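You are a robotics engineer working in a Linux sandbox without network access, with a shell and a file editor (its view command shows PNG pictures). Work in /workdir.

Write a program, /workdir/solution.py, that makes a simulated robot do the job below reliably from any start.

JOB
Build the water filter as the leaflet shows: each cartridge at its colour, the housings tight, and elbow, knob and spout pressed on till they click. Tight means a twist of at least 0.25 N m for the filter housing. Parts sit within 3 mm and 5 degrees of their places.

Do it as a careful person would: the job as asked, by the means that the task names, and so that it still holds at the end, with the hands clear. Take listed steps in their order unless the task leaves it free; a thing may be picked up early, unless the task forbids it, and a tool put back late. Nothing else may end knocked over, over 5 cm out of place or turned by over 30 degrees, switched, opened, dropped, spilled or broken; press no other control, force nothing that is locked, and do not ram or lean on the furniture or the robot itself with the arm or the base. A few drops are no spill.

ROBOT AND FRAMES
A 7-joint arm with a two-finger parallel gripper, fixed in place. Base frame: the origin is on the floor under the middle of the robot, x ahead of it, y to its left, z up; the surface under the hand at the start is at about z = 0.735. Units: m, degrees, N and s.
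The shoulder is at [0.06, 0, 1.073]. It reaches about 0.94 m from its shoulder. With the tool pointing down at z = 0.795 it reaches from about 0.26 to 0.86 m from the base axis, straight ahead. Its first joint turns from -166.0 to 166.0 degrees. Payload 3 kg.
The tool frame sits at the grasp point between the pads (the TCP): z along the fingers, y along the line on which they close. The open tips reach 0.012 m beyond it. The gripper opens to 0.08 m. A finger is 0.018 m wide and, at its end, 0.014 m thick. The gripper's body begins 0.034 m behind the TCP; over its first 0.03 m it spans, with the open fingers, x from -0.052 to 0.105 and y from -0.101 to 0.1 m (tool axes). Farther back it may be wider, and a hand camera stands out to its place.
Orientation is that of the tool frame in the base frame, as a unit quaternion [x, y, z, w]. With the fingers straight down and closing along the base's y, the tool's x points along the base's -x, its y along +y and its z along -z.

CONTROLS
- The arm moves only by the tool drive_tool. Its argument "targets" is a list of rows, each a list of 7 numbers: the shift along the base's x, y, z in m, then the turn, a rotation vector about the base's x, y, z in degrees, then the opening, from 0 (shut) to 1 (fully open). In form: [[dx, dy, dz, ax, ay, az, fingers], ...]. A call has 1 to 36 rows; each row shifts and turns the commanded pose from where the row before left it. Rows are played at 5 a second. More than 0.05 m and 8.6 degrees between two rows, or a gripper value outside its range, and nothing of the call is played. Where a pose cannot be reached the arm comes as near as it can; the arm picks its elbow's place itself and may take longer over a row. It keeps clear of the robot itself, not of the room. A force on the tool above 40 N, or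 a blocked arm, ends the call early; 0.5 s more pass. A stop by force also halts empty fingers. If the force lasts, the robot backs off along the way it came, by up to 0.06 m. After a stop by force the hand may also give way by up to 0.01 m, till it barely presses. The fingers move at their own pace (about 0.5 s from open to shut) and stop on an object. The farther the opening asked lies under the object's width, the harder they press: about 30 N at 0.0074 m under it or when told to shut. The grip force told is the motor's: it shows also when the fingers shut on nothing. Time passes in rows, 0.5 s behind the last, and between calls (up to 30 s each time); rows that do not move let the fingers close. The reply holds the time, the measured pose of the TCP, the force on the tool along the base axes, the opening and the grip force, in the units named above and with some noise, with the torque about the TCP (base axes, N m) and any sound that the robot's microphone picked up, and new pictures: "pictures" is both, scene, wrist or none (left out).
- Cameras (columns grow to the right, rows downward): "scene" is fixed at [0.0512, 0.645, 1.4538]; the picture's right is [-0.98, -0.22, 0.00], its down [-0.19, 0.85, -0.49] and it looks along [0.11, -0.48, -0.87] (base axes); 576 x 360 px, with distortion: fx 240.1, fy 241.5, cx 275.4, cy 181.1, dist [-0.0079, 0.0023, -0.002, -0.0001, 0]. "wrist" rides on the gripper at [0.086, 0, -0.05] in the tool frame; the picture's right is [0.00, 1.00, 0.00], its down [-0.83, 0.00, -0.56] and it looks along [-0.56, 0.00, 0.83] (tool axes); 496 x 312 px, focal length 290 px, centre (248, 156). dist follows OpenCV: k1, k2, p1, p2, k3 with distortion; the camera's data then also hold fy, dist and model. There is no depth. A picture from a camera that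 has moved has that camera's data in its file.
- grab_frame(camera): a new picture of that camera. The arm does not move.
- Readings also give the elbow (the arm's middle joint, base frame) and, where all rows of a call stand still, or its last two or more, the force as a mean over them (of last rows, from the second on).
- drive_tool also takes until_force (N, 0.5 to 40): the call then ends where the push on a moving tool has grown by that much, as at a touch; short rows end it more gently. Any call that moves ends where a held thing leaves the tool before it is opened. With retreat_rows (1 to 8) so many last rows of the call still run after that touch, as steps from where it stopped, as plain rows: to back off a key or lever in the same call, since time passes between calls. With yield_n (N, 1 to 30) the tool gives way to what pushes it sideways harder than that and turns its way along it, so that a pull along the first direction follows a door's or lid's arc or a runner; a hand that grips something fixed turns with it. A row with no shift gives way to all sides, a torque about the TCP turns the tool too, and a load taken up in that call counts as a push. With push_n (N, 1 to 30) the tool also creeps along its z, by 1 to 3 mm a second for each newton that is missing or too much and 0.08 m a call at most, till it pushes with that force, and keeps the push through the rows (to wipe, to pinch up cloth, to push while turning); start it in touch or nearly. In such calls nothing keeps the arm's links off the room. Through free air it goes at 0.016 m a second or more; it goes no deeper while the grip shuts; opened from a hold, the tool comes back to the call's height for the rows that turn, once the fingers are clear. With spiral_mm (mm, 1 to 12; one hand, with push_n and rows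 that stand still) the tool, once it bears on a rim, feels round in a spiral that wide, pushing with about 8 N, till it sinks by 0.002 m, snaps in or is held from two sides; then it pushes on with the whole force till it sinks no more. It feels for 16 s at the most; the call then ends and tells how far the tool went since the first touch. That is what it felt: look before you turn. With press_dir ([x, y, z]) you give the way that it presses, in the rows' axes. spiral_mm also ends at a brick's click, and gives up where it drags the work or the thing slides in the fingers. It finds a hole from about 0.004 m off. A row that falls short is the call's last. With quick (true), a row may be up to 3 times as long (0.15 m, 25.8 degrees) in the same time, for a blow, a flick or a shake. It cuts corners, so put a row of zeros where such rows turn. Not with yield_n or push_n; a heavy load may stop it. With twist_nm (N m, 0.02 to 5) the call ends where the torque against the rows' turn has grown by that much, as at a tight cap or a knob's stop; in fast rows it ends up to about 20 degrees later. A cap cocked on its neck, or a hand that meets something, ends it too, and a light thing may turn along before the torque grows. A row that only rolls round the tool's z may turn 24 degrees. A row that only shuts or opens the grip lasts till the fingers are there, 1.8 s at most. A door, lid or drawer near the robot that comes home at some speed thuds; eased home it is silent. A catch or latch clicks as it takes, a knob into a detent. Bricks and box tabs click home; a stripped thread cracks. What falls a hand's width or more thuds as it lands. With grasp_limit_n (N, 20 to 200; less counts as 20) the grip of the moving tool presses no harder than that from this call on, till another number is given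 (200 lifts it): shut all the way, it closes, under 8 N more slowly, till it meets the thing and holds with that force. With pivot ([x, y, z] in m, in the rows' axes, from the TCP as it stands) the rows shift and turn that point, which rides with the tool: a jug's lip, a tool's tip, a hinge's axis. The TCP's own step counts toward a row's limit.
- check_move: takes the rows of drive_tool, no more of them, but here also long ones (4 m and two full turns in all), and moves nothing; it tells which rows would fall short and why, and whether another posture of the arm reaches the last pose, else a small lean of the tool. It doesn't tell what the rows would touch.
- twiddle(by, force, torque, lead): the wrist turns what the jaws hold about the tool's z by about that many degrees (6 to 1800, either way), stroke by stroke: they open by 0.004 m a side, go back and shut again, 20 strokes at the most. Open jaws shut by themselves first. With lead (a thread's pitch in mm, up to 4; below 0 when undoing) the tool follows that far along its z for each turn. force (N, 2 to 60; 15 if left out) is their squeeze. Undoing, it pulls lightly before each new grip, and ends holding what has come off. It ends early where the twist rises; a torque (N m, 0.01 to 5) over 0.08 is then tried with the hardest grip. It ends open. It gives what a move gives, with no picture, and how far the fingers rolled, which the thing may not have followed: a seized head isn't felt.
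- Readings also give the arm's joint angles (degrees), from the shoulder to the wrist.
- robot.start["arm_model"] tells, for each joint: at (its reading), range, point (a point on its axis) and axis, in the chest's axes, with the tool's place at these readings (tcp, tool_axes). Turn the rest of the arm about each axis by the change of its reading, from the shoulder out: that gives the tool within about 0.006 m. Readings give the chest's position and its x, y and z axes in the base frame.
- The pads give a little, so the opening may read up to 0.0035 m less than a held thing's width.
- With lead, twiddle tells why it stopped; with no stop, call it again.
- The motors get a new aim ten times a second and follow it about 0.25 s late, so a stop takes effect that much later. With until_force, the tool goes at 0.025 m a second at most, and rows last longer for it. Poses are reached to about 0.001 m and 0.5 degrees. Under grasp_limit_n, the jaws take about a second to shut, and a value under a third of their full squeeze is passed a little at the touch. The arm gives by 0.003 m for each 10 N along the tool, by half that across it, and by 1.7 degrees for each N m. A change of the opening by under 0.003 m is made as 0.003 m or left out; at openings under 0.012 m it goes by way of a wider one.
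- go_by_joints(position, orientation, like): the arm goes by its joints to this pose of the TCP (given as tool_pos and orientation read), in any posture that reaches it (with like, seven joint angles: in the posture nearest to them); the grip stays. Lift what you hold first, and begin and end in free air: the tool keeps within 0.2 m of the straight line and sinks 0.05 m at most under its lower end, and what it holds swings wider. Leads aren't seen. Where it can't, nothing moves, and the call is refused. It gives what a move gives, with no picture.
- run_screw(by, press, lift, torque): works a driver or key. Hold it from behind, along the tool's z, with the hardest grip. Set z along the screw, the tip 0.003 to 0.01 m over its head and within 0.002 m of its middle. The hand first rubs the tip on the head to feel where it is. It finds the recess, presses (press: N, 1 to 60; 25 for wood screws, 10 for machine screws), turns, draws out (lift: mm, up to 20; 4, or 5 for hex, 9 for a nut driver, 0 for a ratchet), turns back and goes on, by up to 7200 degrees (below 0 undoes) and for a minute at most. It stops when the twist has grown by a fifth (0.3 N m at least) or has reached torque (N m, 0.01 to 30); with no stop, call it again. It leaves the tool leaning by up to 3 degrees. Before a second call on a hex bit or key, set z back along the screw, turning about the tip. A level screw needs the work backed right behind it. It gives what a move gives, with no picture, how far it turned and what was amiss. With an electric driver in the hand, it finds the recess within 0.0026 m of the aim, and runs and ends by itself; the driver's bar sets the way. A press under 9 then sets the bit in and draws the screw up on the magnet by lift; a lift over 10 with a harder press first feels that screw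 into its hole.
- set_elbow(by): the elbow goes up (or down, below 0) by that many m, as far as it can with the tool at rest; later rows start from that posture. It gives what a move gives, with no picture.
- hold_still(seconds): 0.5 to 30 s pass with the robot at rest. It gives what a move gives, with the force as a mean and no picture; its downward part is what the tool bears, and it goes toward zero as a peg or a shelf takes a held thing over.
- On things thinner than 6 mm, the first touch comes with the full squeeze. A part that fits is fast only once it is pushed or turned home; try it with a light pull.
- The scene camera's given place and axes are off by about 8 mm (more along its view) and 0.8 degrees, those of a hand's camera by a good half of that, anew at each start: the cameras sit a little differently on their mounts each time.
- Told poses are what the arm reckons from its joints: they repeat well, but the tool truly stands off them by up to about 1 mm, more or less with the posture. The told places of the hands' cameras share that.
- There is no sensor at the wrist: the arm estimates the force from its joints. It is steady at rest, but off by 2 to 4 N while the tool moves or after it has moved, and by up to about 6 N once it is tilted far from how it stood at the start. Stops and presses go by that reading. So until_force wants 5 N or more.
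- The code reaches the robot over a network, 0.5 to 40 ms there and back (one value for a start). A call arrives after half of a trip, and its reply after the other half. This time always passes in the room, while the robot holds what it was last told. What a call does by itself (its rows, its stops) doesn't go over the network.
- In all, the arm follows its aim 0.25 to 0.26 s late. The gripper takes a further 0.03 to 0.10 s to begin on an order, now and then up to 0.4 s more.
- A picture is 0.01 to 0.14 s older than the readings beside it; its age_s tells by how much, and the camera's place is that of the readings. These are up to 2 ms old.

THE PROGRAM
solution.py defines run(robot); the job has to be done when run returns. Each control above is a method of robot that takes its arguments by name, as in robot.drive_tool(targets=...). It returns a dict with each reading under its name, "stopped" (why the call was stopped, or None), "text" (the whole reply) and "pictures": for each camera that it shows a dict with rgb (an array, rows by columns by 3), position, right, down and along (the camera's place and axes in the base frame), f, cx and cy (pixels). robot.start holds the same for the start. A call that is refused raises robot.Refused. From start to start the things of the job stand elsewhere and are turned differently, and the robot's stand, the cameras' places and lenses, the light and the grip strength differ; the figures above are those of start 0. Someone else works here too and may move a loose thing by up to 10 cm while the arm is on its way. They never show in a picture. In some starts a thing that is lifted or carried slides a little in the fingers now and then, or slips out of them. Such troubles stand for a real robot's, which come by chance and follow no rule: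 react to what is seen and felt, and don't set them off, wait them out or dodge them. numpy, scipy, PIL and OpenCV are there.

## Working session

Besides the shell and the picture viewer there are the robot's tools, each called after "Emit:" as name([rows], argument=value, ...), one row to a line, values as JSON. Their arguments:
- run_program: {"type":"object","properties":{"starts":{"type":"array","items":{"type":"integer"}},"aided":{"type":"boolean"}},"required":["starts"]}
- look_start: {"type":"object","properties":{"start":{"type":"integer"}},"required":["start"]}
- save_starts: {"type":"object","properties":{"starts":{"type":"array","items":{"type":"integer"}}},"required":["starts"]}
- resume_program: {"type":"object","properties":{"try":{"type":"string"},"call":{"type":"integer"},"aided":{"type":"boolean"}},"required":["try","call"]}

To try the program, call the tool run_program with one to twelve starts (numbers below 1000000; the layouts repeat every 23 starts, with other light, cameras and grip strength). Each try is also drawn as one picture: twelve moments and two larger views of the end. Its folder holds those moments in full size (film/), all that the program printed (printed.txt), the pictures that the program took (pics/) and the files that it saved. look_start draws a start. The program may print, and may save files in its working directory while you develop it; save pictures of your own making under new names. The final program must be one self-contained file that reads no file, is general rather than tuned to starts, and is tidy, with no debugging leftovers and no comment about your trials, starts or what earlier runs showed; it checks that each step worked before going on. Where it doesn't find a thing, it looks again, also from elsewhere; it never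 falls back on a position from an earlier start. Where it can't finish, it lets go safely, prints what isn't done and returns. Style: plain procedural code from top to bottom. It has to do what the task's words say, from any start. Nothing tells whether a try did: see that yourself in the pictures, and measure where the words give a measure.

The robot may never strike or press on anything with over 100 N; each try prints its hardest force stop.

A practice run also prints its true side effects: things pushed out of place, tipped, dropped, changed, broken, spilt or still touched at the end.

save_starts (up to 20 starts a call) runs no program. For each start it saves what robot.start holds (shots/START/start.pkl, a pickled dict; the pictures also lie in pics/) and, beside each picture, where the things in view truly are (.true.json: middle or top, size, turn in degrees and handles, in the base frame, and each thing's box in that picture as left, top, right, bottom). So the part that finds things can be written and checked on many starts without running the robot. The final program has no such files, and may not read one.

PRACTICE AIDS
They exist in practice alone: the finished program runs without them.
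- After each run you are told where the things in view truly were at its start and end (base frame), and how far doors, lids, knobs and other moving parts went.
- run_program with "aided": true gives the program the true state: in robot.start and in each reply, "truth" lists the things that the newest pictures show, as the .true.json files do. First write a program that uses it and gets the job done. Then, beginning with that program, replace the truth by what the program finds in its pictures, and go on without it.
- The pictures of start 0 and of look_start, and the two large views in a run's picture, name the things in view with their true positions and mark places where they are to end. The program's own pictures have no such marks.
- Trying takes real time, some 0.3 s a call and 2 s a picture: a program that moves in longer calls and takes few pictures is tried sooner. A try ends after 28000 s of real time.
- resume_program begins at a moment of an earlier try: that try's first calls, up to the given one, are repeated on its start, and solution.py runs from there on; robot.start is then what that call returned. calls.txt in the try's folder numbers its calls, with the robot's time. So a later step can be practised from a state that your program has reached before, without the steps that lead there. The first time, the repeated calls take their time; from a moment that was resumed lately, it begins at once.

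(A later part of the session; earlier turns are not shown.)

```bash
cd /workdir; cat src/10_frames.py src/20_parts.py src/50_pictures.py; cat t31.py t32.py
```

```text
"""Builds the water filter: seals, cartridges, housings, elbow, knob and spout, in that order.

Lengths are in millimetres and angles in degrees. A pose is a 4 x 4 matrix in the robot's base
frame; a part's own frame sits in the middle of its foot, with z along its axis.
"""
from contextlib import suppress
from functools import partial

import cv2
import numpy as np
from scipy.ndimage import maximum_filter1d
from scipy.spatial.transform import Rotation

# ---------------------------------------------------------------------------- poses

UP = np.array([0.0, 0.0, 1.0])
DOWN = np.diag([-1.0, 1.0, -1.0, 1.0])


def unit(v):
    return v / (np.linalg.norm(v, axis=-1, keepdims=True) + 1e-12)


def wrap(angle):
    return (angle + 180) % 360 - 180


def shift(x=0.0, y=0.0, z=0.0):
    offset = np.stack(np.broadcast_arrays(x, y, z), -1)
    pose = np.tile(np.eye(4), offset.shape[:-1] + (1, 1))
    pose[..., :3, 3] = offset
    return pose


def turn(x=0.0, y=0.0, z=0.0):
    vector = np.stack(np.broadcast_arrays(x, y, z), -1).astype(float)
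    pose = np.tile(np.eye(4), vector.shape[:-1] + (1, 1))
    matrices = Rotation.from_rotvec(vector.reshape(-1, 3), degrees=True).as_matrix()
    pose[..., :3, :3] = matrices.reshape(vector.shape[:-1] + (3, 3))
    return pose


def inverse(pose):
    return np.linalg.inv(pose)


def carry(pose, points):
    """Points given in the frame of a pose (or of many poses), in the frame outside it."""
    points = np.asarray(points, float)
    if points.ndim == 1:
        return pose[..., :3, :3] @ points + pose[..., :3, 3]
    return points @ np.swapaxes(pose[..., :3, :3], -1, -2) + pose[..., None, :3, 3]


def heading(vector):
    return np.degrees(np.arctan2(vector[..., 1], vector[..., 0]))


def angle_between(a, b):
    return np.degrees(np.arccos(np.clip(np.sum(unit(a) * unit(b), -1), -1, 1)))


def step_between(a, b):
    """Shift and rotation vector, along the base's axes, that lead from one pose to another."""
    rotation = Rotation.from_matrix(b[:3, :3] @ a[:3, :3].T)
    return b[:3, 3] - a[:3, 3], rotation.as_rotvec(degrees=True)


def grid(*axes):
    return [values.ravel() for values in np.meshgrid(*axes, indexing='ij')]


def in_batches(function, rows, size):
    """A function's results for many rows, worked out a few at a time to spare memory."""
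    return np.concatenate([function(rows[first:first + size]) for first in range(0, len(rows), size)])


SPINS = turn(z=np.arange(0, 360, 7.5))

# ---------------------------------------------------------------------------- the things

TABLE = 735.0
BOARD = 747.0
SLAB = 34.0
BOSS_TOP = 52.0
BOSSES = (-90.0, 0.0, 90.0)
NOZZLE = (0, -70, 115.5)


def tube(start, end, radius, colour, bore=0.0, edges='sides foot top'):
    """A cylinder; edges names those of its outlines that show well in a picture."""
    start, end = np.array(start, float), np.array(end, float)
    swing = unit(np.cross(UP, end - start)) * angle_between(UP, end - start)
    return {'pose': shift(*(start + end) / 2) @ turn(*swing), 'half': (radius, np.linalg.norm(end - start) / 2),
            'bore': bore, 'colour': colour, 'edges': edges}


def post(x, y, low, high, radius, colour, **details):
    return tube((x, y, low), (x, y, high), radius, colour, **details)


def block(middle, half, colour, rounding=0.0):
    return {'pose': shift(*middle), 'half': half, 'rounding': rounding, 'colour': colour, 'edges': 'outline'}


def on_bend(angle):
    """A point on the middle line of the spout's bend."""
    return 0, -35 + 35 * np.cos(np.radians(angle)), 130 + 35 * np.sin(np.radians(angle))


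def spout_shape():
    line = [(0, 0, 38), *map(on_bend, range(0, 181, 20)), NOZZLE]
    return [post(0, 0, 1, 30, 12.5, 'chrome', edges='sides foot')] + [
        dict(tube(a, b, 5, 'chrome', edges='sides top' if b == NOZZLE else 'sides'), padding=13)
        for a, b in zip(line, line[1:])]


SHAPES = {
    'board': [block((0, 0, -6), (360, 165, 6), 'walnut')],
    'leaflet': [dict(block((0, 0, 0), (225, 6, 156), 'print'), pose=shift(0, 255, 120) @ turn(x=-30))],
    'base': [block((0, 0, 17), (185, 50, 17), 'white', rounding=5),
             post(-157, 0, SLAB, 46.5, 6.1, 'blue'),
             post(157, -27, SLAB, 44, 3.7, 'brass'),
             post(157, 24, SLAB, 50, 5, 'chrome', edges=''),
             *[post(x, 0, SLAB, BOSS_TOP, 21, 'white', edges='') for x in BOSSES],
             *[post(x, 0, BOSS_TOP, 72, 5.7, 'white', edges='') for x in BOSSES]],
    'rest': [block((0, 0, 6), (125, 16, 6), 'white')],
    'stand': [block((0, 0, 6), (45, 45, 6), 'pine'), post(0, 0, 12, 31, 4, 'pine', edges='')],
    'seal': [post(0, 0, 0.3, 5.7, 28.3, 'black', bore=22.6, edges='foot top bore')],
    'sediment': [post(0, 0, 0, 97.5, 17.3, 'white', bore=7.5, edges='sides foot top bore')],
    'carbon': [post(0, 0, 0, 97.5, 17.3, 'black', bore=7.5)],
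    'mineral': [post(0, 0, 0, 97.5, 17.3, 'orange', bore=7.5, edges='sides foot top bore')],
    'housing': [post(0, 0, 0, 19.3, 28.8, 'blue', bore=23),
                post(0, 0, 19.3, 112, 26.8, 'clear', edges='sides'),
                post(0, 0, 112, 121, 22, 'clear', edges='')],
    'elbow': [post(0, 0, 0.4, 31.2, 12.9, 'grey'),
              tube((-20.2, 0, 23.6), (-12, 0, 23.6), 6.5, 'grey', edges='sides'),
              tube((-23.9, 0, 23.6), (-20.2, 0, 23.6), 7, 'blue')],
    'knob': [post(0, 0, 0.6, 16.1, 13.5, 'blue')],
    'spout': spout_shape(),
}
CHANNEL = [block((0, 0, 2), (125, 12, 2), 'white')] + [block((0, y, 6), (125, 3, 6), 'white') for y in (-15, 15)]
TABLE_TOP = block((700, 0, TABLE - 100), (3000, 3000, 100), 'pine')
CARTRIDGES = ('sediment', 'carbon', 'mineral')
LENGTHS = {'seal': 6, 'housing': 121, 'elbow': 31, 'knob': 19, 'spout': 170, **dict.fromkeys(CARTRIDGES, 97.5)}
FLAT_TILTS = {'knob': 90.0, 'spout': 93.3}
CORE_HEIGHTS = {'base': 30, 'rest': 6, 'stand': 10, 'housing': 28, 'knob': 10, 'elbow': 13, 'seal': 3}


def new_thing(kind, pose=np.eye(4)):
    return {'kind': kind, 'shape': SHAPES[kind], 'pose': pose, 'score': 0.0,
            'misses': [], 'doubts': [], 'failures': 0, 'fast': False}


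def solids_of(things):
    return [dict(piece, pose=thing['pose'] @ piece['pose']) for thing in things for piece in thing['shape']]


def things_but(job, *left_out):
    return [thing for thing in job['things'] if all(thing is not other for other in left_out)]


def middle_of(thing):
    return carry(thing['pose'], UP * LENGTHS.get(thing['kind'], SLAB) / 2)


def heights_of(part):
    """Heights of the lowest and the highest point of a part."""
    heights = []
    for piece in solids_of([part]):
        x, y, z, middle = piece['pose'][2]
        reach = np.dot(piece['half'], (np.hypot(x, y), abs(z)))
        heights += [middle - reach, middle + reach]
    return min(heights), max(heights)


def obstacles(job, *left_out):
    """The solids to keep clear of; thin pipes are padded, lest they slip between the points that stand for the hand."""
    things = things_but(job, job['held'], *left_out)
    solids = solids_of([dict(thing, shape=CHANNEL) if thing['kind'] == 'rest' else thing for thing in things])
    return [TABLE_TOP] + [dict(solid, half=np.add(solid['half'], solid.get('padding', 0))) for solid in solids]



# ---------------------------------------------------------------------------- pictures

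FINGER_EDGES = np.array([[(9, side * 49.1, z), (0, 0, 1)] for side in (-1, 1) for z in range(-4, 8)] +
                        [[(9, side * y, 9), (0, 1, 0)] for side in (-1, 1) for y in np.arange(41, 47, 0.5)],
                        float).transpose(1, 0, 2)


def read_picture(reply):
    """The wrist picture of a reply, the tool's pose, and a mask of the pixels that the fingers leave free."""
    picture = reply['pictures']['wrist']
    axes = np.eye(4)
    axes[:3, :3] = Rotation.from_matrix(np.array([picture[axis] for axis in ('right', 'down', 'along')]).T).as_matrix()
    tool = axes @ inverse(CAMERA_MOUNT)
    tool[:3, 3] = 1000 * np.array(reply['tool_pos'])
    rgb = np.asarray(picture['rgb'], np.float32) / 255
    view = {'rgb': rgb, 'tool': tool, 'focal': picture['f'], 'centre': np.array([picture['cx'], picture['cy']]) - 0.5,
            'free': np.ones(rgb.shape[:2], np.float32)}
    for side in (-1, 1):
        corners = box_points((-12, 12), side * (500 * reply['gripper_width'] + np.array([-5, 24])), (-20, 14))
        paint(view['free'], project(view, CAMERA_MOUNT, corners), 0)
    return view


def paint(image, pixels, value):
    cv2.fillConvexPoly(image, cv2.convexHull(np.round(np.clip(pixels, -2e4, 2e4)).astype(np.int32)), value)


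def camera_of(job, view):
    return view['tool'] @ job['mount']


def project(view, camera, points):
    local = (points - camera[:3, 3]) @ camera[:3, :3]
    return local[..., :2] / np.maximum(local[..., 2:], 1.0) * view['focal'] + view['centre']


def sample(image, pixels):
    """Values of an image between its pixels; zero outside it."""
    flat = pixels.reshape(-1, 2)
    rows = np.resize(flat, (len(flat) // 1000 + 1, 1000, 2)).astype(np.float32)
    values = cv2.remap(image, rows, None, cv2.INTER_LINEAR).reshape((-1,) + image.shape[2:])
    return values[:len(flat)].reshape(pixels.shape[:-1] + image.shape[2:])


def slab_span(origin, directions, half):
    directions = np.where(np.abs(directions) < 1e-9, 1e-9, directions)
    a, b = (-half - origin) / directions, (half - origin) / directions
    return np.minimum(a, b), np.maximum(a, b)


def round_span(origin, directions, radius):
    a, b = np.sum(directions ** 2, 1) + 1e-12, directions @ origin
    square = b * b - a * (origin @ origin - radius ** 2)
    root = np.sqrt(np.maximum(square, 0))
    return np.where(square > 0, (-b - root) / a, np.inf), np.where(square > 0, (-b + root) / a, -np.inf)


def hidden(eye, points, solids, swell):
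    """Which points lie behind one of the solids, each taken larger by swell."""
    behind = np.zeros(len(points), bool)
    for solid in solids:
        origin = (eye - solid['pose'][:3, 3]) @ solid['pose'][:3, :3]
        directions = (points - eye) @ solid['pose'][:3, :3]
        half = np.array(solid['half']) + swell - solid.get('rounding', 0) / 3
        if len(half) == 3:
            enter, leave = slab_span(origin, directions, half)
            enter, leave = enter.max(1), leave.min(1)
        else:
            enter, leave = slab_span(origin[2], directions[:, 2], half[1])
            first, last = round_span(origin[:2], directions[:, :2], half[0])
            enter, leave = np.maximum(enter, first), np.minimum(leave, last)
            if solid['bore']:
                first, last = round_span(origin[:2], directions[:, :2], solid['bore'] - swell)
                enter = np.where((first <= enter) & (last > enter), last, enter)
        behind |= (enter < leave) & (enter < 1) & (leave > 0)
    return behind


def outline(solid, eye):
    """Points on the edges that a solid shows to an eye, and the way in which each edge runs."""
    eye = carry(inverse(solid['pose']), eye)
    points, runs = [np.zeros((0, 3))], [np.zeros((0, 3))]
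    if len(solid['half']) == 3:
        rounding, axes = solid['rounding'], np.eye(3)
        half = np.array(solid['half']) - rounding
        for k, a, b in zip(*grid(range(3), (-1, 1), (-1, 1))):
            faces = np.array([a * axes[k - 1], b * axes[k - 2]])
            corner = faces.sum(0) * half
            if half[k] > 8 and np.prod(faces @ (eye - corner) - rounding) < 0:
                out = unit(np.cross(axes[k], eye - corner))
                along = np.linspace(-0.92, 0.92, int(half[k] / 5) + 2)[:, None] * half[k] * axes[k]
                points.append(corner + rounding * out * np.sign(out @ faces.sum(0)) + along)
                runs.append(np.tile(axes[k], (len(along), 1)))
    else:
        radius, half = solid['half']
        if 'sides' in solid['edges'] and np.hypot(*eye[:2]) > 1.5 * radius:
            heights = np.linspace(-0.8, 0.8, int(half / 2) + 2) * half
            for sign in (-1, 1):
                angle = np.arctan2(eye[1], eye[0]) + sign * np.arccos(radius / np.hypot(*eye[:2]))
                points.append([radius * np.cos(angle), radius * np.sin(angle), 0] + heights[:, None] * UP)
                runs.append(np.tile(UP, (len(heights), 1)))
        for name, height in (('foot', -half), ('top', half)):
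            for rim in (radius, solid['bore'])[:1 + ('bore' in solid['edges'])] * (name in solid['edges']):
                angle = np.linspace(0, 2 * np.pi, int(rim) + 14, endpoint=False)
                points.append(np.c_[rim * np.cos(angle), rim * np.sin(angle), np.full(len(angle), height)])
                runs.append(np.c_[-np.sin(angle), np.cos(angle), 0 * angle])
    return carry(solid['pose'], np.vstack(points)), np.vstack(runs) @ solid['pose'][:3, :3].T


def visible_outline(thing, others, view, camera):
    own = solids_of([thing])
    points, runs = map(np.vstack, zip(*[outline(solid, camera[:3, 3]) for solid in own]))
    pixels = project(view, camera, points)
    inside = (np.abs(pixels - view['centre']) < view['centre'] - 4).all(1) & (sample(view['free'], pixels) > 0.99)
    points, runs = points[inside], runs[inside]
    if len(points):
        sight = np.linspace(points[0], camera[:3, 3], 8)
        covers = [solid for solid in others if gaps(sight, [solid]).min() < np.ptp(points, axis=0).sum() + 40]
        clear = ~hidden(camera[:3, 3], points, own, -0.3) & ~hidden(camera[:3, 3], points, covers, 1.0)
        points, runs = points[clear], runs[clear]
    return points, runs


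def find_edges(view, camera, points, runs, window):
    """Offset in pixels from each model edge to the picture's edge near it, its weight, and its gradient in space."""
    pixels = project(view, camera, points)
    normals = unit(project(view, camera, points + 0.1 * runs) - pixels)[:, ::-1] * [1, -1]
    offsets = np.arange(-window - 1, window + 1.01, 0.25)
    profile = sample(view['rgb'], pixels[:, None] + offsets[:, None] * normals[:, None])
    slope = np.linalg.norm(profile[:, 6:] - profile[:, :-6], axis=2)
    offsets = offsets[3:-3]
    peaks = (slope[:, 1:-1] >= slope[:, :-2]) & (slope[:, 1:-1] >= slope[:, 2:])
    best = np.argmax(peaks * slope[:, 1:-1] * np.exp(-0.5 * (offsets[1:-1] / window) ** 2), 1) + 1
    rows = np.arange(len(points))
    strength = slope[rows, best] * peaks[rows, best - 1]
    crest = np.maximum(slope - 0.7 * slope[rows, best, None], 0) * (np.abs(offsets - offsets[best, None]) < 1.1) + 1e-9
    local = (points - camera[:3, 3]) @ camera[:3, :3]
    gradient = np.c_[normals, -np.sum(normals * local[:, :2], 1) / local[:, 2]] * view['focal'] / local[:, 2:]
    return crest @ offsets / crest.sum(1), np.clip((strength - 0.025) / 0.08, 0, 1), gradient @ camera[:3, :3].T


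def leverage(frame, points, gradient):
    """How far edges move in the picture for a shift along, and a turn about, each axis of a frame."""
    turning = np.radians(np.cross(points - frame[:3, 3], gradient))
    return np.c_[gradient @ frame[:3, :3], turning @ frame[:3, :3]]


def nudge(values):
    return shift(*values[:3]) @ turn(*values[3:])


def fit(job, views, things, leeway, windows=(5, 3, 2, 1.5, 1.5), frames=None, fingers=None):
    """Moves things till their outlines lie on the pictures' edges.

    leeway tells how far each is expected to shift along and turn about the axes of its frame.
    Given a picture of the open fingers, it also moves the camera on its mount.
    Returns for each thing the share of its visible outline that has found an edge.
    """
    frames = frames or [shift(*solids_of([thing])[0]['pose'][:3, 3]) for thing in things]
    starts, mount = [thing['pose'] for thing in things], job['mount']
    mount_leeway = [1e-4] * 6 if fingers is None else [5, 5, 5, 0.6, 0.6, 0.6]
    stiffness = 1 / np.r_[np.tile(leeway, len(things)), mount_leeway] ** 2
    values = np.zeros(len(stiffness))
    for window in windows:
        blocks, owners = [], []
        for index, thing in enumerate(things):
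            others = solids_of([other for other in things_but(job, thing, job['held']) if other['kind'] != 'board'])
            frame = frames[index] @ shift(*values[6 * index:6 * index + 3])
            for view in views:
                camera = camera_of(job, view)
                points, runs = visible_outline(thing, others, view, camera)
                if len(points) > 5:
                    offset, weight, gradient = find_edges(view, camera, points, runs, window)
                    rows = np.zeros((len(points), len(values)))
                    rows[:, 6 * index:6 * index + 6] = leverage(frame, points, gradient)
                    rows[:, -6:] = -leverage(camera, points, gradient)
                    blocks.append(np.c_[rows, offset, weight])
                    owners += [index] * len(points)
        if not blocks:
            return [0.0] * len(things)
        if fingers is not None and window <= 5:
            offset, weight, gradient = find_edges(fingers, job['mount'], *FINGER_EDGES, window)
            rows = np.zeros((len(offset), len(values)))
            rows[:, -6:] = -leverage(job['mount'], FINGER_EDGES[0], gradient)
            blocks.append(np.c_[rows, offset, 4 * weight])
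            owners += [-1] * len(offset)
        table = np.vstack(blocks)
        rows, offset, weight = table[:, :-2], table[:, -2], table[:, -1]
        step = np.zeros(len(values))
        for _ in range(8):
            trust = weight / (1 + ((offset - rows @ step) / (window / 3)) ** 2)
            pull = rows.T @ (trust * offset) - stiffness * values
            step = np.linalg.solve(rows.T * trust @ rows + np.diag(stiffness), pull)
        values += step
        job['mount'] = mount @ nudge(values[-6:])
        for thing, frame, start, change in zip(things, frames, starts, values.reshape(-1, 6)):
            thing['pose'] = frame @ nudge(change) @ inverse(frame) @ start
    found = (np.abs(offset - rows @ step) < 0.9) & (weight > 0.2)
    return [found[np.array(owners) == index].sum() / max(owners.count(index), 20) for index in range(len(things))]


from t14 import *
C=pickle.load(open('v/heldspouts.pkl','rb')); S._held_err=lambda *a:''
def case(c):
    V=[S.read_picture(dict(l,gripper_width=l['width'])) for l in c['logs']]; tool=V[-1]['tool']
    th=S.new_thing('spout',tool@c['grip']); job=dict(mount=c['mount'],things=[],held=th,grip=c['grip'],balance=c['balance'],warmth=c['warmth'])
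    return job,V,th
def err(c,th): return (centre(th)-np.array(c['truth']['centre'])*1000)@th['pose'][:3,:3]
if __name__=='__main__':
  for k,c in enumerate(C):
    job,V,th=case(c); e=err(c,th); S.print=lambda *a:out.append(a); out=[]
    g=S.inverse(c['grip'])
    S.measure_grip(job,V)
    print(k,c['run'][5:].replace('start',''),c['call'],'at',g[:3,3].round().astype(int),'rel',round(np.degrees(np.arctan2(g[1,2],-g[2,2]))),'cam y',int((g@S.CAMERA_MOUNT)[1,3]),'err',e.round(1),'->',err(c,th).round(1),round(S.angle_between(th['pose'][:3,2],S.UP)),'/',c['truth']['tilt'],out[-1][1])
from t31 import *
def measure(job,views,spout):
    tool=views[-1]['tool']; views=[dict(v,tool=tool) for v in views]; before=spout['pose']
    hinge=before@S.shift(*S.carry(S.inverse(before),tool[:3,3]))
    rolls=np.arange(-12,12.1,.25)
    poses=hinge@S.turn(y=rolls)@S.inverse(hinge)@before
    k=np.argmax(S.edge_merit(job,views,spout)(poses)-0.003*np.abs(rolls)); th=dict(spout,pose=poses[k])
    tr=dict(th,shape=[dict(p,edges='sides') for p in th['shape']])
    S.fit(job,views,[tr],[0.3,0.1,8,0.1,0.6,0.3],(4,3,2,1.5,1.5),[hinge])
    sunk=S.carry(S.inverse(hinge),S.carry(tr['pose']@S.inverse(th['pose']),hinge[:3,3]))[2]
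    if sunk<-5: th['pose']=S.shift(z=sunk)@th['pose']
    f=S.fit(job,views,[th],[0.2,0.4,0.6,0.4,0.6,0.2],(2.5,2,1.5),[hinge])[0]
    return th,f,rolls[k],sunk
E=[]
for k,c in enumerate(C):
    job,V,th=case(c); g=S.inverse(c['grip'])
    if not(S.on_peg('spout',th['pose']) and g[2,3]>150) or k in (46,): continue
    e=err(c,th); o,f,roll,sunk=measure(job,V,th)
    if np.abs(e).max()>2.2 or np.abs(err(c,o)).max()>2.2 or abs(sunk)>3 or abs(roll)>1:
      print(k,e.round(1),c['truth']['tilt'],'|',f"{err(c,o).round(1)} {f:.2f} roll {roll} sunk {sunk:.1f}")
    else: E.append([*e,*err(c,o),sunk,f])
print(np.mean(E,0),np.std(E,0),len(E))
```

```bash
cd /workdir; cat src/60_finding.py src/65_looking.py
```

```text
# ---------------------------------------------------------------------------- finding things


def ramp(values, zero, one):
    return np.clip((values - zero) / (one - zero), 0, 1).astype(np.float32)


def measure_light(job, views):
    """Takes the colour of white and the warmth of the wood from the pictures."""
    pixels = np.vstack([view['rgb'][::3, ::3][view['free'][::3, ::3] > 0] for view in views])
    darkest = pixels.min(1)
    white = np.median(pixels[darkest >= np.percentile(darkest, 95)], 0)
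    job['balance'] = (white.mean() / white).astype(np.float32)
    pixels = pixels * job['balance'] + 0.03
    warmth = np.log(pixels[:, 0] / pixels[:, 2])
    job['warmth'] = np.median(warmth[warmth > 0.3])


def colour_maps(job, view):
    """For each colour, how well each pixel of a picture matches it."""
    if 'colours' not in view:
        red, green, blue = cv2.split(cv2.GaussianBlur(view['rgb'], (0, 0), 0.7) * job['balance'] + np.float32(0.03))
        warmth, light = np.log(red / blue) / job['warmth'], (red + green + blue) / 3
        yellow = (green - blue) / np.maximum(red - blue, 0.02)
        neutral = ramp(warmth, 0.5, 0.25) * ramp(warmth, -0.9, -0.55)
        wood = ramp(warmth, 0.15, 0.35)
        slope = np.hypot(*[cv2.Sobel(np.log(light), cv2.CV_32F, k, 1 - k) / 8 for k in (0, 1)])
        busy = ramp(cv2.GaussianBlur(slope, (0, 0), 1.2), 0.025, 0.09)
        pale = ramp(cv2.GaussianBlur(ramp(warmth, 0.6, 0.3), (0, 0), 1), 0, 0.5)
        maps = {
            'white': neutral * ramp(light, 0.35, 0.55), 'grey': neutral * ramp(light, 0.18, 0.3),
            'black': ramp(warmth, 0.7, 0.4) * ramp(warmth, -1.2, -0.8) * ramp(light, 0.38, 0.26),
            'clear': ramp(warmth, 0.5, 0.25), 'blue': ramp(warmth, -0.45, -0.9),
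            'orange': ramp(warmth, 1.3, 1.6) * ramp(red - blue, 0.2, 0.35),
            'pine': wood * ramp(yellow, 0.45, 0.53), 'walnut': wood * ramp(yellow, 0.53, 0.45),
            'chrome': busy, 'sheen': busy * (0.6 + 0.4 * pale), 'gleam': busy * (0.2 + 0.8 * pale)}
        view['colours'] = {colour: match.astype(np.float16) for colour, match in maps.items()}
    return view['colours']


def shown_as(colour, pose):
    """Chrome mirrors the room while it stands, and the white ceiling once it lies."""
    return 'gleam' if colour == 'chrome' and pose[2, 2] < 0.9 else colour


def silhouette(job, view, solid, swell):
    """Mask of the pixels that a solid, taken larger by swell, covers in a picture."""
    camera, mask = camera_of(job, view), np.zeros_like(view['free'])
    half = np.array(solid['half']) + swell
    if len(half) == 3:
        corners = box_points(*[np.linspace(-h, h, 5) for h in half])
    else:
        angle, height = grid(np.radians(np.arange(0, 360, 30)), (-half[1], half[1]))
        corners = np.c_[half[0] * np.cos(angle), half[0] * np.sin(angle), height]
    corners = carry(solid['pose'], corners)
    ahead = (corners - camera[:3, 3]) @ camera[:3, 2] > 5
    if ahead.any():
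        paint(mask, project(view, camera, corners[ahead]), 1)
    return mask


def unexplained(job, view, known):
    """Mask of the pixels that neither the fingers nor the known things account for."""
    mask = view['free'].copy()
    for solid in solids_of([thing for thing in known if thing['kind'] != 'board']):
        plain = solid['colour'] in ('white', 'black', 'blue', 'orange', 'pine')
        mask *= 1 - silhouette(job, view, solid, 3) * (colour_maps(job, view)[solid['colour']] if plain else 1)
    return mask


def belief(job, views, masks, colour, points):
    """How far the pictures agree that there is this colour at the points."""
    total, seen = 0.1, 0.5
    for view, mask in zip(views, masks):
        pixels = project(view, camera_of(job, view), points)
        pair = sample(cv2.merge([colour_maps(job, view)[colour] * mask, mask]), pixels)
        total, seen = total + pair[..., 0], seen + pair[..., 1]
    return total / seen


def skin(piece, swell):
    """Points on the walls of a piece that is taken larger or smaller by swell."""
    if len(piece['half']) == 3:
        x, y, z = piece['half']
        points = box_points(np.linspace(-1, 1, 9) * (x + swell), np.linspace(-1, 1, 7) * (y + swell), (-1, 0, 1))
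        return carry(piece['pose'], points[points[:, 2] == 0] + UP * z / 2)
    radius, half = piece['half']
    if piece['bore'] > 0.7 * radius and half < 5:
        rings = [(radius + swell, 0), (piece['bore'] - swell, 0)] if swell > 0 else [((radius + piece['bore']) / 2, 0)]
    else:
        ends = max(half + min(swell, 0), 0)
        rings = [(max(radius + swell, 0), z) for z in np.linspace(-ends, ends, int(half / 12) + 2)]
        rings += [(radius / 2, side * (half + swell)) for side in (-1, 1) if swell > 0]
    angle = np.linspace(0, 2 * np.pi, 4 + 2 * int(radius / 6), endpoint=False)
    points = np.vstack([np.c_[r * np.cos(angle), r * np.sin(angle), z + 0 * angle] for r, z in rings])
    return carry(piece['pose'], points)


def probes(thing, margin):
    """For each telling colour of a thing: points that should show it, and points around it that should not."""
    shape, found = thing['shape'], []
    for colour in ('white', 'blue') if thing['kind'] == 'base' else dict.fromkeys(piece['colour'] for piece in shape):
        pieces = [piece for piece in shape if piece['colour'] == colour]
        inner = np.vstack([skin(piece, -0.7 * margin) for piece in pieces])
        outer = np.vstack([skin(piece, margin) for piece in pieces])
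        outer = outer[gaps(outer, shape if colour == 'clear' else pieces) > 0.8 * margin]
        found.append((colour, inner, outer, 1.0 if len(inner) > 25 or len(shape) == 1 else 0.4))
    return found


def likeness(job, views, masks, thing, poses, margin, quick=False):
    """How much the pictures look as if a thing had each of the poses, from zero to one."""
    scores, weights = [], []
    for colour, inner, outer, weight in probes(thing, margin):
        colour = shown_as(colour, poses[0])
        if quick:
            inner, outer = inner[::len(inner) // 5 + 1], outer[::len(outer) // 5 + 1]
        scores.append(belief(job, views, masks, colour, carry(poses, inner)).mean(1) -
                      0.7 * belief(job, views, masks, colour, carry(poses, outer)).mean(1))
        weights.append(weight)
    return np.average(scores, 0, weights)


def ground_height(job, places):
    """Height of what a thing at each of the places would rest on."""
    height = np.full(len(places), TABLE)
    for thing in job['things']:
        if thing['kind'] in ('board', 'rest', 'base', 'stand'):
            slab = solids_of([thing])[0]
            local = (places[:, :2] - slab['pose'][:2, 3]) @ slab['pose'][:2, :2]
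            over = (np.abs(local) < slab['half'][:2]).all(1)
            height[over] = np.maximum(height[over], slab['pose'][2, 3] + slab['half'][2])
    return height


def points_on(kind):
    return np.vstack([skin(piece, 0) for piece in SHAPES[kind]])


def on_ground(kind, poses):
    """Poses of a part, moved up or down till it just touches level ground at the origin."""
    return shift(z=-carry(poses, points_on(kind))[..., 2].min(-1)) @ poses


def tipped(kind, tilt, spins=(0,)):
    """Poses of a part that is spun about its axis and tipped over in any direction, with its middle over the origin."""
    yaw, spin = grid(np.arange(0, 360, 10 if len(spins) == 1 else 20), spins)
    return on_ground(kind, turn(z=yaw) @ turn(y=tilt) @ turn(z=spin) @ shift(z=-LENGTHS[kind] / 2))


def resting_ways(kind):
    """The ways in which a thing can rest, likeliest first, each as poses on level ground around the origin."""
    yaws = turn(z=np.arange(0, 360, 10))
    if kind not in LENGTHS:
        return [turn(z=np.arange(0, 360, 4))]
    if kind == 'seal':
        leaning = yaws[::2, None] @ turn(y=[-12, -21, -35, -50, -65, -80]) @ shift(SHAPES[kind][0]['half'][0])
        return [shift(z=[0]), shift(z=[BOSS_TOP - SLAB]), leaning.reshape(-1, 4, 4)]
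    if kind == 'spout':
        return [tipped(kind, FLAT_TILTS[kind], [spin]) for spin in (2.3, 177.7)]
    lying, upturned = tipped(kind, 90), yaws @ shift(z=LENGTHS[kind]) @ turn(x=180)
    if kind == 'elbow':
        return [yaws, tipped(kind, 90, [-100]), tipped(kind, 90, [100]), lying, tipped(kind, 54, [180]), upturned]
    return [yaws[:1], lying[:18] if kind in CARTRIDGES else lying] + [upturned[:1]] * (kind == 'knob')


def propped_ways(kind):
    """Further ways, in which a part that has fallen may lean on something."""
    if kind not in LENGTHS or kind in ('seal', 'spout'):
        return []
    tilts = (30, 55, 75) if kind in CARTRIDGES else (30, 55, 75, 88, 102, 125, 150)
    return [tipped(kind, tilt, np.arange(0, 360, 36) if kind == 'elbow' else [0]) for tilt in tilts]


def upright(thing):
    return abs(thing['pose'][2, 2]) > np.cos(np.radians(2))


def rests_level(thing):
    """Whether a thing is taken to rest flat on the ground, so that only its place and heading have to be found."""
    flat = abs(angle_between(thing['pose'][:3, 2], UP) - FLAT_TILTS.get(thing['kind'], np.inf)) < 0.1
    return flat or upright(thing) and thing['kind'] != 'spout'


def refit(job, views, thing, windows=(4, 3, 2, 1.5)):
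    """Fits a thing's pose to the pictures and tells how well its outline matches."""
    level = rests_level(thing)
    height = 0.3 if thing['kind'] in LENGTHS else 0.01
    edges = fit(job, views, [thing], [4, 4, height, 0.01, 0.01, 5] if level else [4, 4, 4, 4, 4, 6], windows)[0]
    if not level:
        ground = ground_height(job, carry(thing['pose'], skin(thing['shape'][0], 0))).min()
        thing['pose'] = shift(z=np.clip(ground - heights_of(thing)[0], 0, 1.5)) @ thing['pose']
    return edges


def polish(thing, merit, spread, frame, count=150):
    """Tries ever smaller changes of a thing's pose, along the axes of a frame, and keeps those of most merit."""
    random = np.random.default_rng(0)
    for scale in (1, 0.7, 0.5, 0.3, 0.15):
        changes = np.vstack([np.zeros(6), scale * random.normal(size=(count, 6)) * spread])
        poses = frame @ shift(*changes[:, :3].T) @ turn(*changes[:, 3:].T) @ inverse(frame) @ thing['pose']
        thing['pose'] = poses[np.argmax(merit(poses))]


def edge_merit(job, views, thing):
    """A measure, for poses near a held thing's own, of how much of its outline lies on edges in all the pictures."""
    view, camera = views[-1], camera_of(job, views[-1])
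    points, runs = visible_outline(thing, [], view, camera)
    normals = unit(project(view, camera, points + 0.1 * runs) - project(view, camera, points))[:, ::-1] * [1, -1]
    points = carry(inverse(thing['pose']), points)
    smooth = [cv2.GaussianBlur(other['rgb'], (0, 0), 1.5) for other in views]
    slopes = [[cv2.Sobel(rgb, cv2.CV_32F, 1 - k, k) / 8 * view['free'][..., None] for k in (0, 1)] for rgb in smooth]

    def merit(poses):
        pixels = project(view, camera, carry(poses, points))
        across = [sum(sample(slope[k], pixels) * normals[:, k, None] for k in (0, 1)) for slope in slopes]
        return np.tanh(np.linalg.norm(across, axis=-1).min(0) / 0.05).sum(1) / max(len(points), 20)
    return merit


def promising(job, views, masks, kind, ways, places):
    """Those of the places at which the pictures show a thing's colour."""
    if kind == 'board':
        return places
    core = [(0, 0, CORE_HEIGHTS.get(kind, 16))]
    if kind == 'seal' and len(ways) == 1:
        core = carry(ways[0], skin(SHAPES[kind][0], -5))
    elif kind != 'seal' and ways[0, 2, 2] < 0.99:
        core = carry(ways[0], [UP * LENGTHS[kind] / 2])
    colour = shown_as(SHAPES[kind][kind == 'housing']['colour'], ways[0])
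    hint = in_batches(lambda some: belief(job, views, masks, colour, some[:, None] + core).mean(1), places, 20000)
    return places[np.argsort(-hint)[:np.clip(np.sum(hint > 0.5), 1000 if kind == 'base' else 50, 1500)]]


def settle(job, views, masks, model, poses, margin):
    """The thing like a model that matches the pictures best, from the best of some poses on, with its score."""
    merit = partial(likeness, job, views, masks, model, margin=margin)
    thing = dict(model, pose=poses[np.argmax(merit(poses))])
    spread = [margin / 2, margin / 2, 0, 0, 0, 3] if rests_level(thing) else [2, 2, 2, 3, 3, 4]
    polish(thing, merit, spread, shift(*middle_of(thing)))
    edges = refit(job, views, thing, (margin, 0.7 * margin, 3, 2, 1.5))
    return dict(thing, score=edges * merit(thing['pose'][None])[0])


def best_of(job, views, masks, model, ways, places, margin):
    """The thing like a model that matches the pictures best, of those that rest in these ways at these places."""
    poses = (shift(*promising(job, views, masks, model['kind'], ways, places).T)[:, None] @ ways).reshape(-1, 4, 4)
    scores = in_batches(partial(likeness, job, views, masks, model, margin=margin, quick=True), poses, 20000)
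    return settle(job, views, masks, model, poses[np.argsort(-scores)[:800]], margin)


def trace_spout(job, views, masks, model, centre):
    """A few guesses at the spout near a place, leaning in any way: straight runs of chrome with the bend at an end."""
    def best(sets, count):
        scores = in_batches(lambda some: belief(job, views, masks, 'sheen', some).mean(1), sets, 10000)
        return np.argsort(-scores)[:count]
    span, solids = np.arange(-140, 141, 4), [TABLE_TOP] + solids_of(job['things'])
    points = np.stack(grid(centre[0] + span, centre[1] + span, np.arange(TABLE + 4, BOARD + 130, 4)), 1)
    points = points[best(points[:, None], 20000)]
    points = points[np.argsort(gaps(points, solids) < 2, kind='stable')[:6000]]
    starts, ends = np.random.default_rng(0).choice(points, (2, 200000))
    ways = unit(ends - starts)
    runs = best(starts[:, None] + np.arange(0, 121, 12)[:, None] * ways[:, None], 100)
    swings = unit(np.cross(UP, ways[runs])) * angle_between(UP, ways[runs])[:, None]
    axes = shift(*(starts + 60 * ways)[runs].T) @ turn(*swings.T)
    placings = turn(x=[0, 180])[:, None, None] @ shift(z=np.arange(-110, -40, 6))[:, None] @ SPINS
    poses = (axes[:, None] @ placings.reshape(-1, 4, 4)).reshape(-1, 4, 4)
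    line = [(0, 0, z) for z in range(5, 130, 15)] + [on_bend(angle) for angle in range(0, 211, 15)]
    poses = poses[best(carry(poses, line), 8000)]
    poses, guesses = poses[gaps(carry(poses, line), solids).min(1) > -2], []
    while len(poses) and len(guesses) < 3:
        alike = separation(poses, poses[0]) < 50
        guesses.append(settle(job, views, masks, model, poses[alike][:400], 5))
        poses = poses[~alike]
    return guesses


def search(job, views, model, centre, radius, shunned=()):
    """The likeliest new thing like a model within a radius, away from the shunned places, with a score up to one."""
    kind, masks = model['kind'], [unexplained(job, view, things_but(job, job['held'])) for view in views]
    margin = {'board': 14, 'base': 10}.get(kind, 5)
    span = np.arange(-radius, radius, 0.8 * margin)
    places = np.stack(grid(centre[0] + span, centre[1] + span, [0]), 1)
    places = places[(np.hypot(*(places - centre)[:, :2].T) < radius) & (np.hypot(*(places - SHOULDER)[:, :2].T) < 1100)]
    for place in shunned:
        places = places[np.hypot(*(places - place)[:, :2].T) > 30]
    places[:, 2] = BOARD if kind in ('board', 'base') else ground_height(job, places)
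    if kind == 'stand' and (places[:, 2] > TABLE).any():
        places = places[places[:, 2] > TABLE]
    found, propped = [best_of(job, views, masks, model, ways, places, margin) for ways in resting_ways(kind)], []
    if kind == 'spout':
        places = (centre, middle_of(max(found, key=lambda thing: thing['score'])))
        propped = [guess for place in places for guess in trace_spout(job, views, masks, model, place)]
    elif max(thing['score'] for thing in found) < GOOD_SCORE:
        places = np.vstack([places, places[places[:, 2] > BOARD] * [1, 1, 0] + BOARD * UP])
        propped = [best_of(job, views, masks, model, ways, places, margin) for ways in propped_ways(kind)]
    found += [dict(thing, score=thing['score'] - 0.03) for thing in propped]
    return max(found, key=lambda thing: thing['score'] + 0.03 * (thing is found[0]))


def search_spout(job, views, stand):
    """The spout as it sits on its stand."""
    thing, masks = new_thing('spout'), [unexplained(job, view, things_but(job, stand)) for view in views]
    merit = partial(likeness, job, views, masks, thing, margin=6)
    yaw, lean = grid(np.arange(0, 360, 4), (0, 3, 6))
    poses = stand['pose'] @ shift(z=13.5) @ turn(z=yaw) @ turn(x=lean)
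    thing['pose'] = poses[np.argmax(merit(poses))]
    polish(thing, merit, [0.3, 0.3, 0, 1.2, 1.2, 3], stand['pose'] @ shift(z=22))
    edges = fit(job, views, [thing], [0.5, 0.5, 0.8, 2, 2, 3], (4, 3, 2, 1.5))[0]
    return dict(thing, score=edges * merit(thing['pose'][None])[0])


# ---------------------------------------------------------------------------- looking

GOOD_SCORE = 0.27
SURVEY_VIEWS = ((-330, -60, -45, 60, 400), (-330, -60, 45, 60, 400), (-100, -80, 90, 70, 380), (-60, -60, 0, 80, 350),
                (0, -40, -60, 55, 330), (100, -80, -75, 70, 380), (340, -80, -45, 60, 400), (340, -80, 45, 60, 400),
                (100, -60, 30, 45, 380))


def take_picture(job):
    pause(job, pictures='wrist')
    return read_picture(job['reply'])


def past_held(job, view):
    """A picture with the held part blanked out."""
    masks = [1 - silhouette(job, view, solid, 4) for solid in solids_of([job['held']] if job['held'] else [])]
    return dict(view, free=np.prod([view['free']] + masks, 0))


def viewpoints(target, distance):
    """Tool poses within easy reach that aim the camera at a target, with the yaw, pitch and distance of each."""
    yaw, pitch, scale = grid(np.arange(-90, 181, 15), np.arange(35, 91, 5), (0.85, 1, 1.15, 1.3))
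    tools = turn(z=heading(target - SHOULDER) + yaw) @ turn(y=pitch - CAMERA_PITCH) @ DOWN
    cameras = tools @ CAMERA_MOUNT
    tools[:, :3, 3] = target - distance * scale[:, None] * cameras[:, :3, 2] - cameras[:, :3, 3]
    easy = strain(tools) < 0.8
    return tools[easy], yaw[easy], pitch[easy], scale[easy]


def look_from_above(job, target, yaw, pitch, distance):
    """A list with one picture of a place, taken from well above everything; empty if the arm can't get there."""
    straighten_arm(job)
    tools, yaws, pitches, scales = viewpoints(target, distance)
    costs = np.abs(yaws - yaw) / 30 + np.abs(pitches - pitch) / 15 + 3 * np.abs(scales - 1)
    for tool in [tools[k] for k in np.argsort(costs) if tools[k, 2, 3] > 970][:2]:
        if travel(job, tool):
            return [past_held(job, take_picture(job))]
    return []


def observe(job, thing, distance, count, target=None):
    """Pictures of a thing, or of one place on it, from several sides on which nothing hides it."""
    straighten_arm(job)
    target = middle_of(thing) if target is None else target
    tools, _, pitches, scales = viewpoints(target, distance)
    if len(tools):
        free = clearance(tools, obstacles(job), hand_points(job)) > 30
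        tools, pitches, scales = tools[free], pitches[free], scales[free]
    eyes = (tools @ CAMERA_MOUNT)[:, :3, 3]
    marks = target + np.array([(0, 0, 0), (12, 0, 5), (-12, 0, 5), (0, 12, 5), (0, -12, 5)])
    rays = marks[:, None] + np.linspace(0.06, 0.8, 16)[:, None] * (eyes[:, None] - marks)[:, :, None]
    covered = (gaps(rays, obstacles(job, thing)).min(2) < 2).mean(1)
    costs = 5 * covered + np.abs(pitches - 50) / 40 + 2 * scales + strain(tools)
    views = []
    for _ in range(count + 2):
        if len(views) < count and len(tools):
            here = tool_pose(job)
            best = np.argmin(costs + np.abs(posture(tools)['roll'] - posture(here)['roll']) / 200)
            costs += 3 * ramp(angle_between(eyes - target, eyes[best] - target), 60, 0)
            if travel(job, tools[best]):
                views.append(past_held(job, take_picture(job)))
    return views


def first_of(job, kind):
    return next(thing for thing in job['things'] if thing['kind'] == kind)


def facing_away(pose):
    """A pose, turned round if need be so that its y leads away from the robot."""
    return pose @ turn(z=180) if carry(inverse(pose), SHOULDER)[1] > 0 else pose


def survey(job):
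    """Finds the base, sets the camera's place on the hand right by it, and then finds everything else."""
    for bearings in ((-40, 10, 60), (35, -15, -65)):
        targets = [carry(shift(SHOULDER[0]) @ turn(z=bearing), (680, 0, TABLE)) for bearing in bearings]
        views = [view for target in targets for view in look_from_above(job, target, 0, 60, 580)]
        if not views:
            continue
        measure_light(job, views)
        base = search(job, views, new_thing('base'), np.array([500, 100, 0]), 700)
        for x, y, *view in SURVEY_VIEWS:
            views += look_from_above(job, carry(facing_away(base['pose']), (x, y, 0)), *view)
        measure_light(job, views)
        base = search(job, views, base, base['pose'][:3, 3], 130)
        fingers = dict(views[0], rgb=np.median([view['rgb'] for view in views], 0).astype(np.float32))
        if fit(job, views, [base], [10, 10, 5, 0.02, 0.02, 3], (12, 9, 7, 5, 3, 2, 1.5), fingers=fingers)[0] > 0.5:
            break
        job['mount'] = CAMERA_MOUNT
    else:
        return False
    job.update(base=base, things=[base], survey=views)
    board = search(job, views, new_thing('board'), base['pose'][:3, 3], 130)
    board['pose'] = facing_away(board['pose'])
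    job['things'] += [board, new_thing('leaflet', board['pose'])]
    for kind in ('stand', 'rest', *['seal'] * 3, *['housing'] * 3, 'carbon', 'mineral', 'sediment', 'knob', 'elbow'):
        job['things'].append(search(job, views, new_thing(kind), base['pose'][:3, 3], 620))
    job['things'].append(search_spout(job, views, first_of(job, 'stand')))
    sharp = [thing for thing in job['things'] if thing['kind'] in ('seal', 'knob', *CARTRIDGES)
             and upright(thing) and thing['score'] > GOOD_SCORE]
    fit(job, views, [base] + sharp, [4, 4, 0.3, 0.01, 0.01, 3], (3, 2, 1.5), fingers=fingers)
    for thing in job['things']:
        if thing['kind'] in LENGTHS and thing['score'] < 0.2:
            locate(job, thing)
    return True


def rate(job, views, thing):
    """How well a thing, where it is thought to be, matches the pictures."""
    masks = [unexplained(job, view, things_but(job, thing, job['held'])) for view in views]
    edges = fit(job, views, [thing], [0.01] * 6, (1.5,))[0]
    return edges * likeness(job, views, masks, thing, thing['pose'][None], 5)[0]


def try_pose(job, views, thing, pose, windows=(6, 4, 3, 2, 1.5)):
    """A copy of a thing, fitted to the pictures from a pose on, with its score."""
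    trial = dict(thing, pose=pose)
    edges = refit(job, views, trial, windows)
    return dict(trial, score=rate(job, views, trial) + 0.15 * ramp(edges, 0.65, 0.8))


def hole_shown(job, views, face):
    """How plainly pictures show a dark hole in the middle of the face under a pose; below zero if they show none."""
    rings, total = carry(face, np.multiply.outer((1.5, 8), SPINS[::4, :3, 0])), 0.0
    for view in views:
        camera = camera_of(job, view)
        inner, outer = sample(view['rgb'], project(view, camera, rings)).mean((1, 2)) + 0.02
        facing = unit(face[:3, 3] - camera[:3, 3]) @ face[:3, 2]
        total += ramp(facing, 0.15, 0.5) * np.clip(np.log(outer / inner) - 0.15, -0.15, 0.3)
    return total


def right_way_round(job, views, knob):
    """A knob's pose, or the reverse one, whichever has the hole at its foot; its outline is the same in both."""
    reverse = knob['pose'] @ shift(z=17) @ turn(x=180)
    foot, top = [hole_shown(job, views, face) for face in (knob['pose'], reverse)]
    print('   hole', round(float(foot), 2), round(float(top), 2), knob['pose'][:3, 2])  # DEBUG
    return reverse if top > foot else knob['pose']


def likeliest(job, views, thing, centre, radius, shunned=()):
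    """A copy of a thing with the pose, within a radius or at its last place, that matches new pictures best."""
    if not views:
        return dict(thing, score=0.0)
    others = dict(job, things=things_but(job, thing))
    options = [search(others, views, thing, centre, radius, shunned)]
    if thing['kind'] == 'base':
        reverse = angle_between(options[0]['pose'][:3, 0], thing['pose'][:3, 0]) > 90
        options = [try_pose(others, views, thing, options[0]['pose'] @ turn(z=180 * reverse), (12, 9, 6, 4, 3, 2, 1.5))]
    if not shunned:
        options.append(try_pose(others, views, thing, thing['pose']))
    if thing['kind'] == 'spout':
        options.append(search_spout(others, views, first_of(job, 'stand')))
    best = max(options, key=lambda option: option['score'])
    print('   likeliest', thing['kind'], radius, [round(float(o['score']), 2) for o in options], 'at', middle_of(best).round(), 'moved', middle_of(best) - middle_of(thing))  # DEBUG
    return dict(best, pose=right_way_round(job, views, best)) if thing['kind'] == 'knob' else best


def look_around(job, place, sweep):
    """Pictures from above: of the surroundings of a place in the first sweep, of the whole table in the later ones."""
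    if sweep == 0:
        spots = [(np.r_[place[:2], BOARD], yaw, 65, 430) for yaw in (-60, 0, 60)]
    else:
        frame, side = facing_away(job['base']['pose']), (1, -1)[sweep % 2 == 0]
        spots = [(carry(frame, (x, y + 35 * side - 35, 0)), side * yaw, pitch, far + 60)
                 for x, y, yaw, pitch, far in SURVEY_VIEWS]
    return [view for spot in spots for view in look_from_above(job, *spot)]


def locate(job, thing):
    """Looks closely at a thing and tells whether it is found.

    Where it isn't, the search widens and each new guess gets a close look; in the end the best gets a second one.
    """
    kind, last, rejected = thing['kind'], middle_of(thing), []
    distance = {'housing': 270, 'spout': 300, 'base': 380, **dict.fromkeys(CARTRIDGES, 250)}.get(kind, 200)
    supports = [first_of(job, name) for held, name in (('seal', 'rest'), ('spout', 'stand')) if held == kind]
    for _ in range(8):
        before, sweep = middle_of(thing), len(rejected)
        views = observe(job, thing, distance, 3 + sweep // 2)
        seen = likeliest(job, views, thing, before, 60)
        if seen['score'] > GOOD_SCORE * (0.55 if sweep == 4 else 0.6 if kind in ('spout', 'base') else 1):
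            thing.update(pose=seen['pose'], score=seen['score'])
            for support in supports:
                refit(job, views, support)
            if np.linalg.norm(middle_of(thing) - before) < 45:
                return True
            continue
        rejected.append(seen)
        if sweep >= 3:
            thing['pose'] = max(rejected, key=lambda guess: guess['score'])['pose']
            if sweep == 4:
                break
            continue
        views = look_around(job, last, sweep)
        for support in supports:
            moved = likeliest(job, views, support, middle_of(support), 130)
            support['pose'] = moved['pose'] if moved['score'] > GOOD_SCORE else support['pose']
        centre, radius = ((last, 220), (last, 450), (middle_of(job['base']), 700))[sweep]
        shunned = [middle_of(guess) for guess in rejected if sweep]
        thing['pose'] = likeliest(job, views, thing, centre, radius, shunned)['pose']
    return False
```

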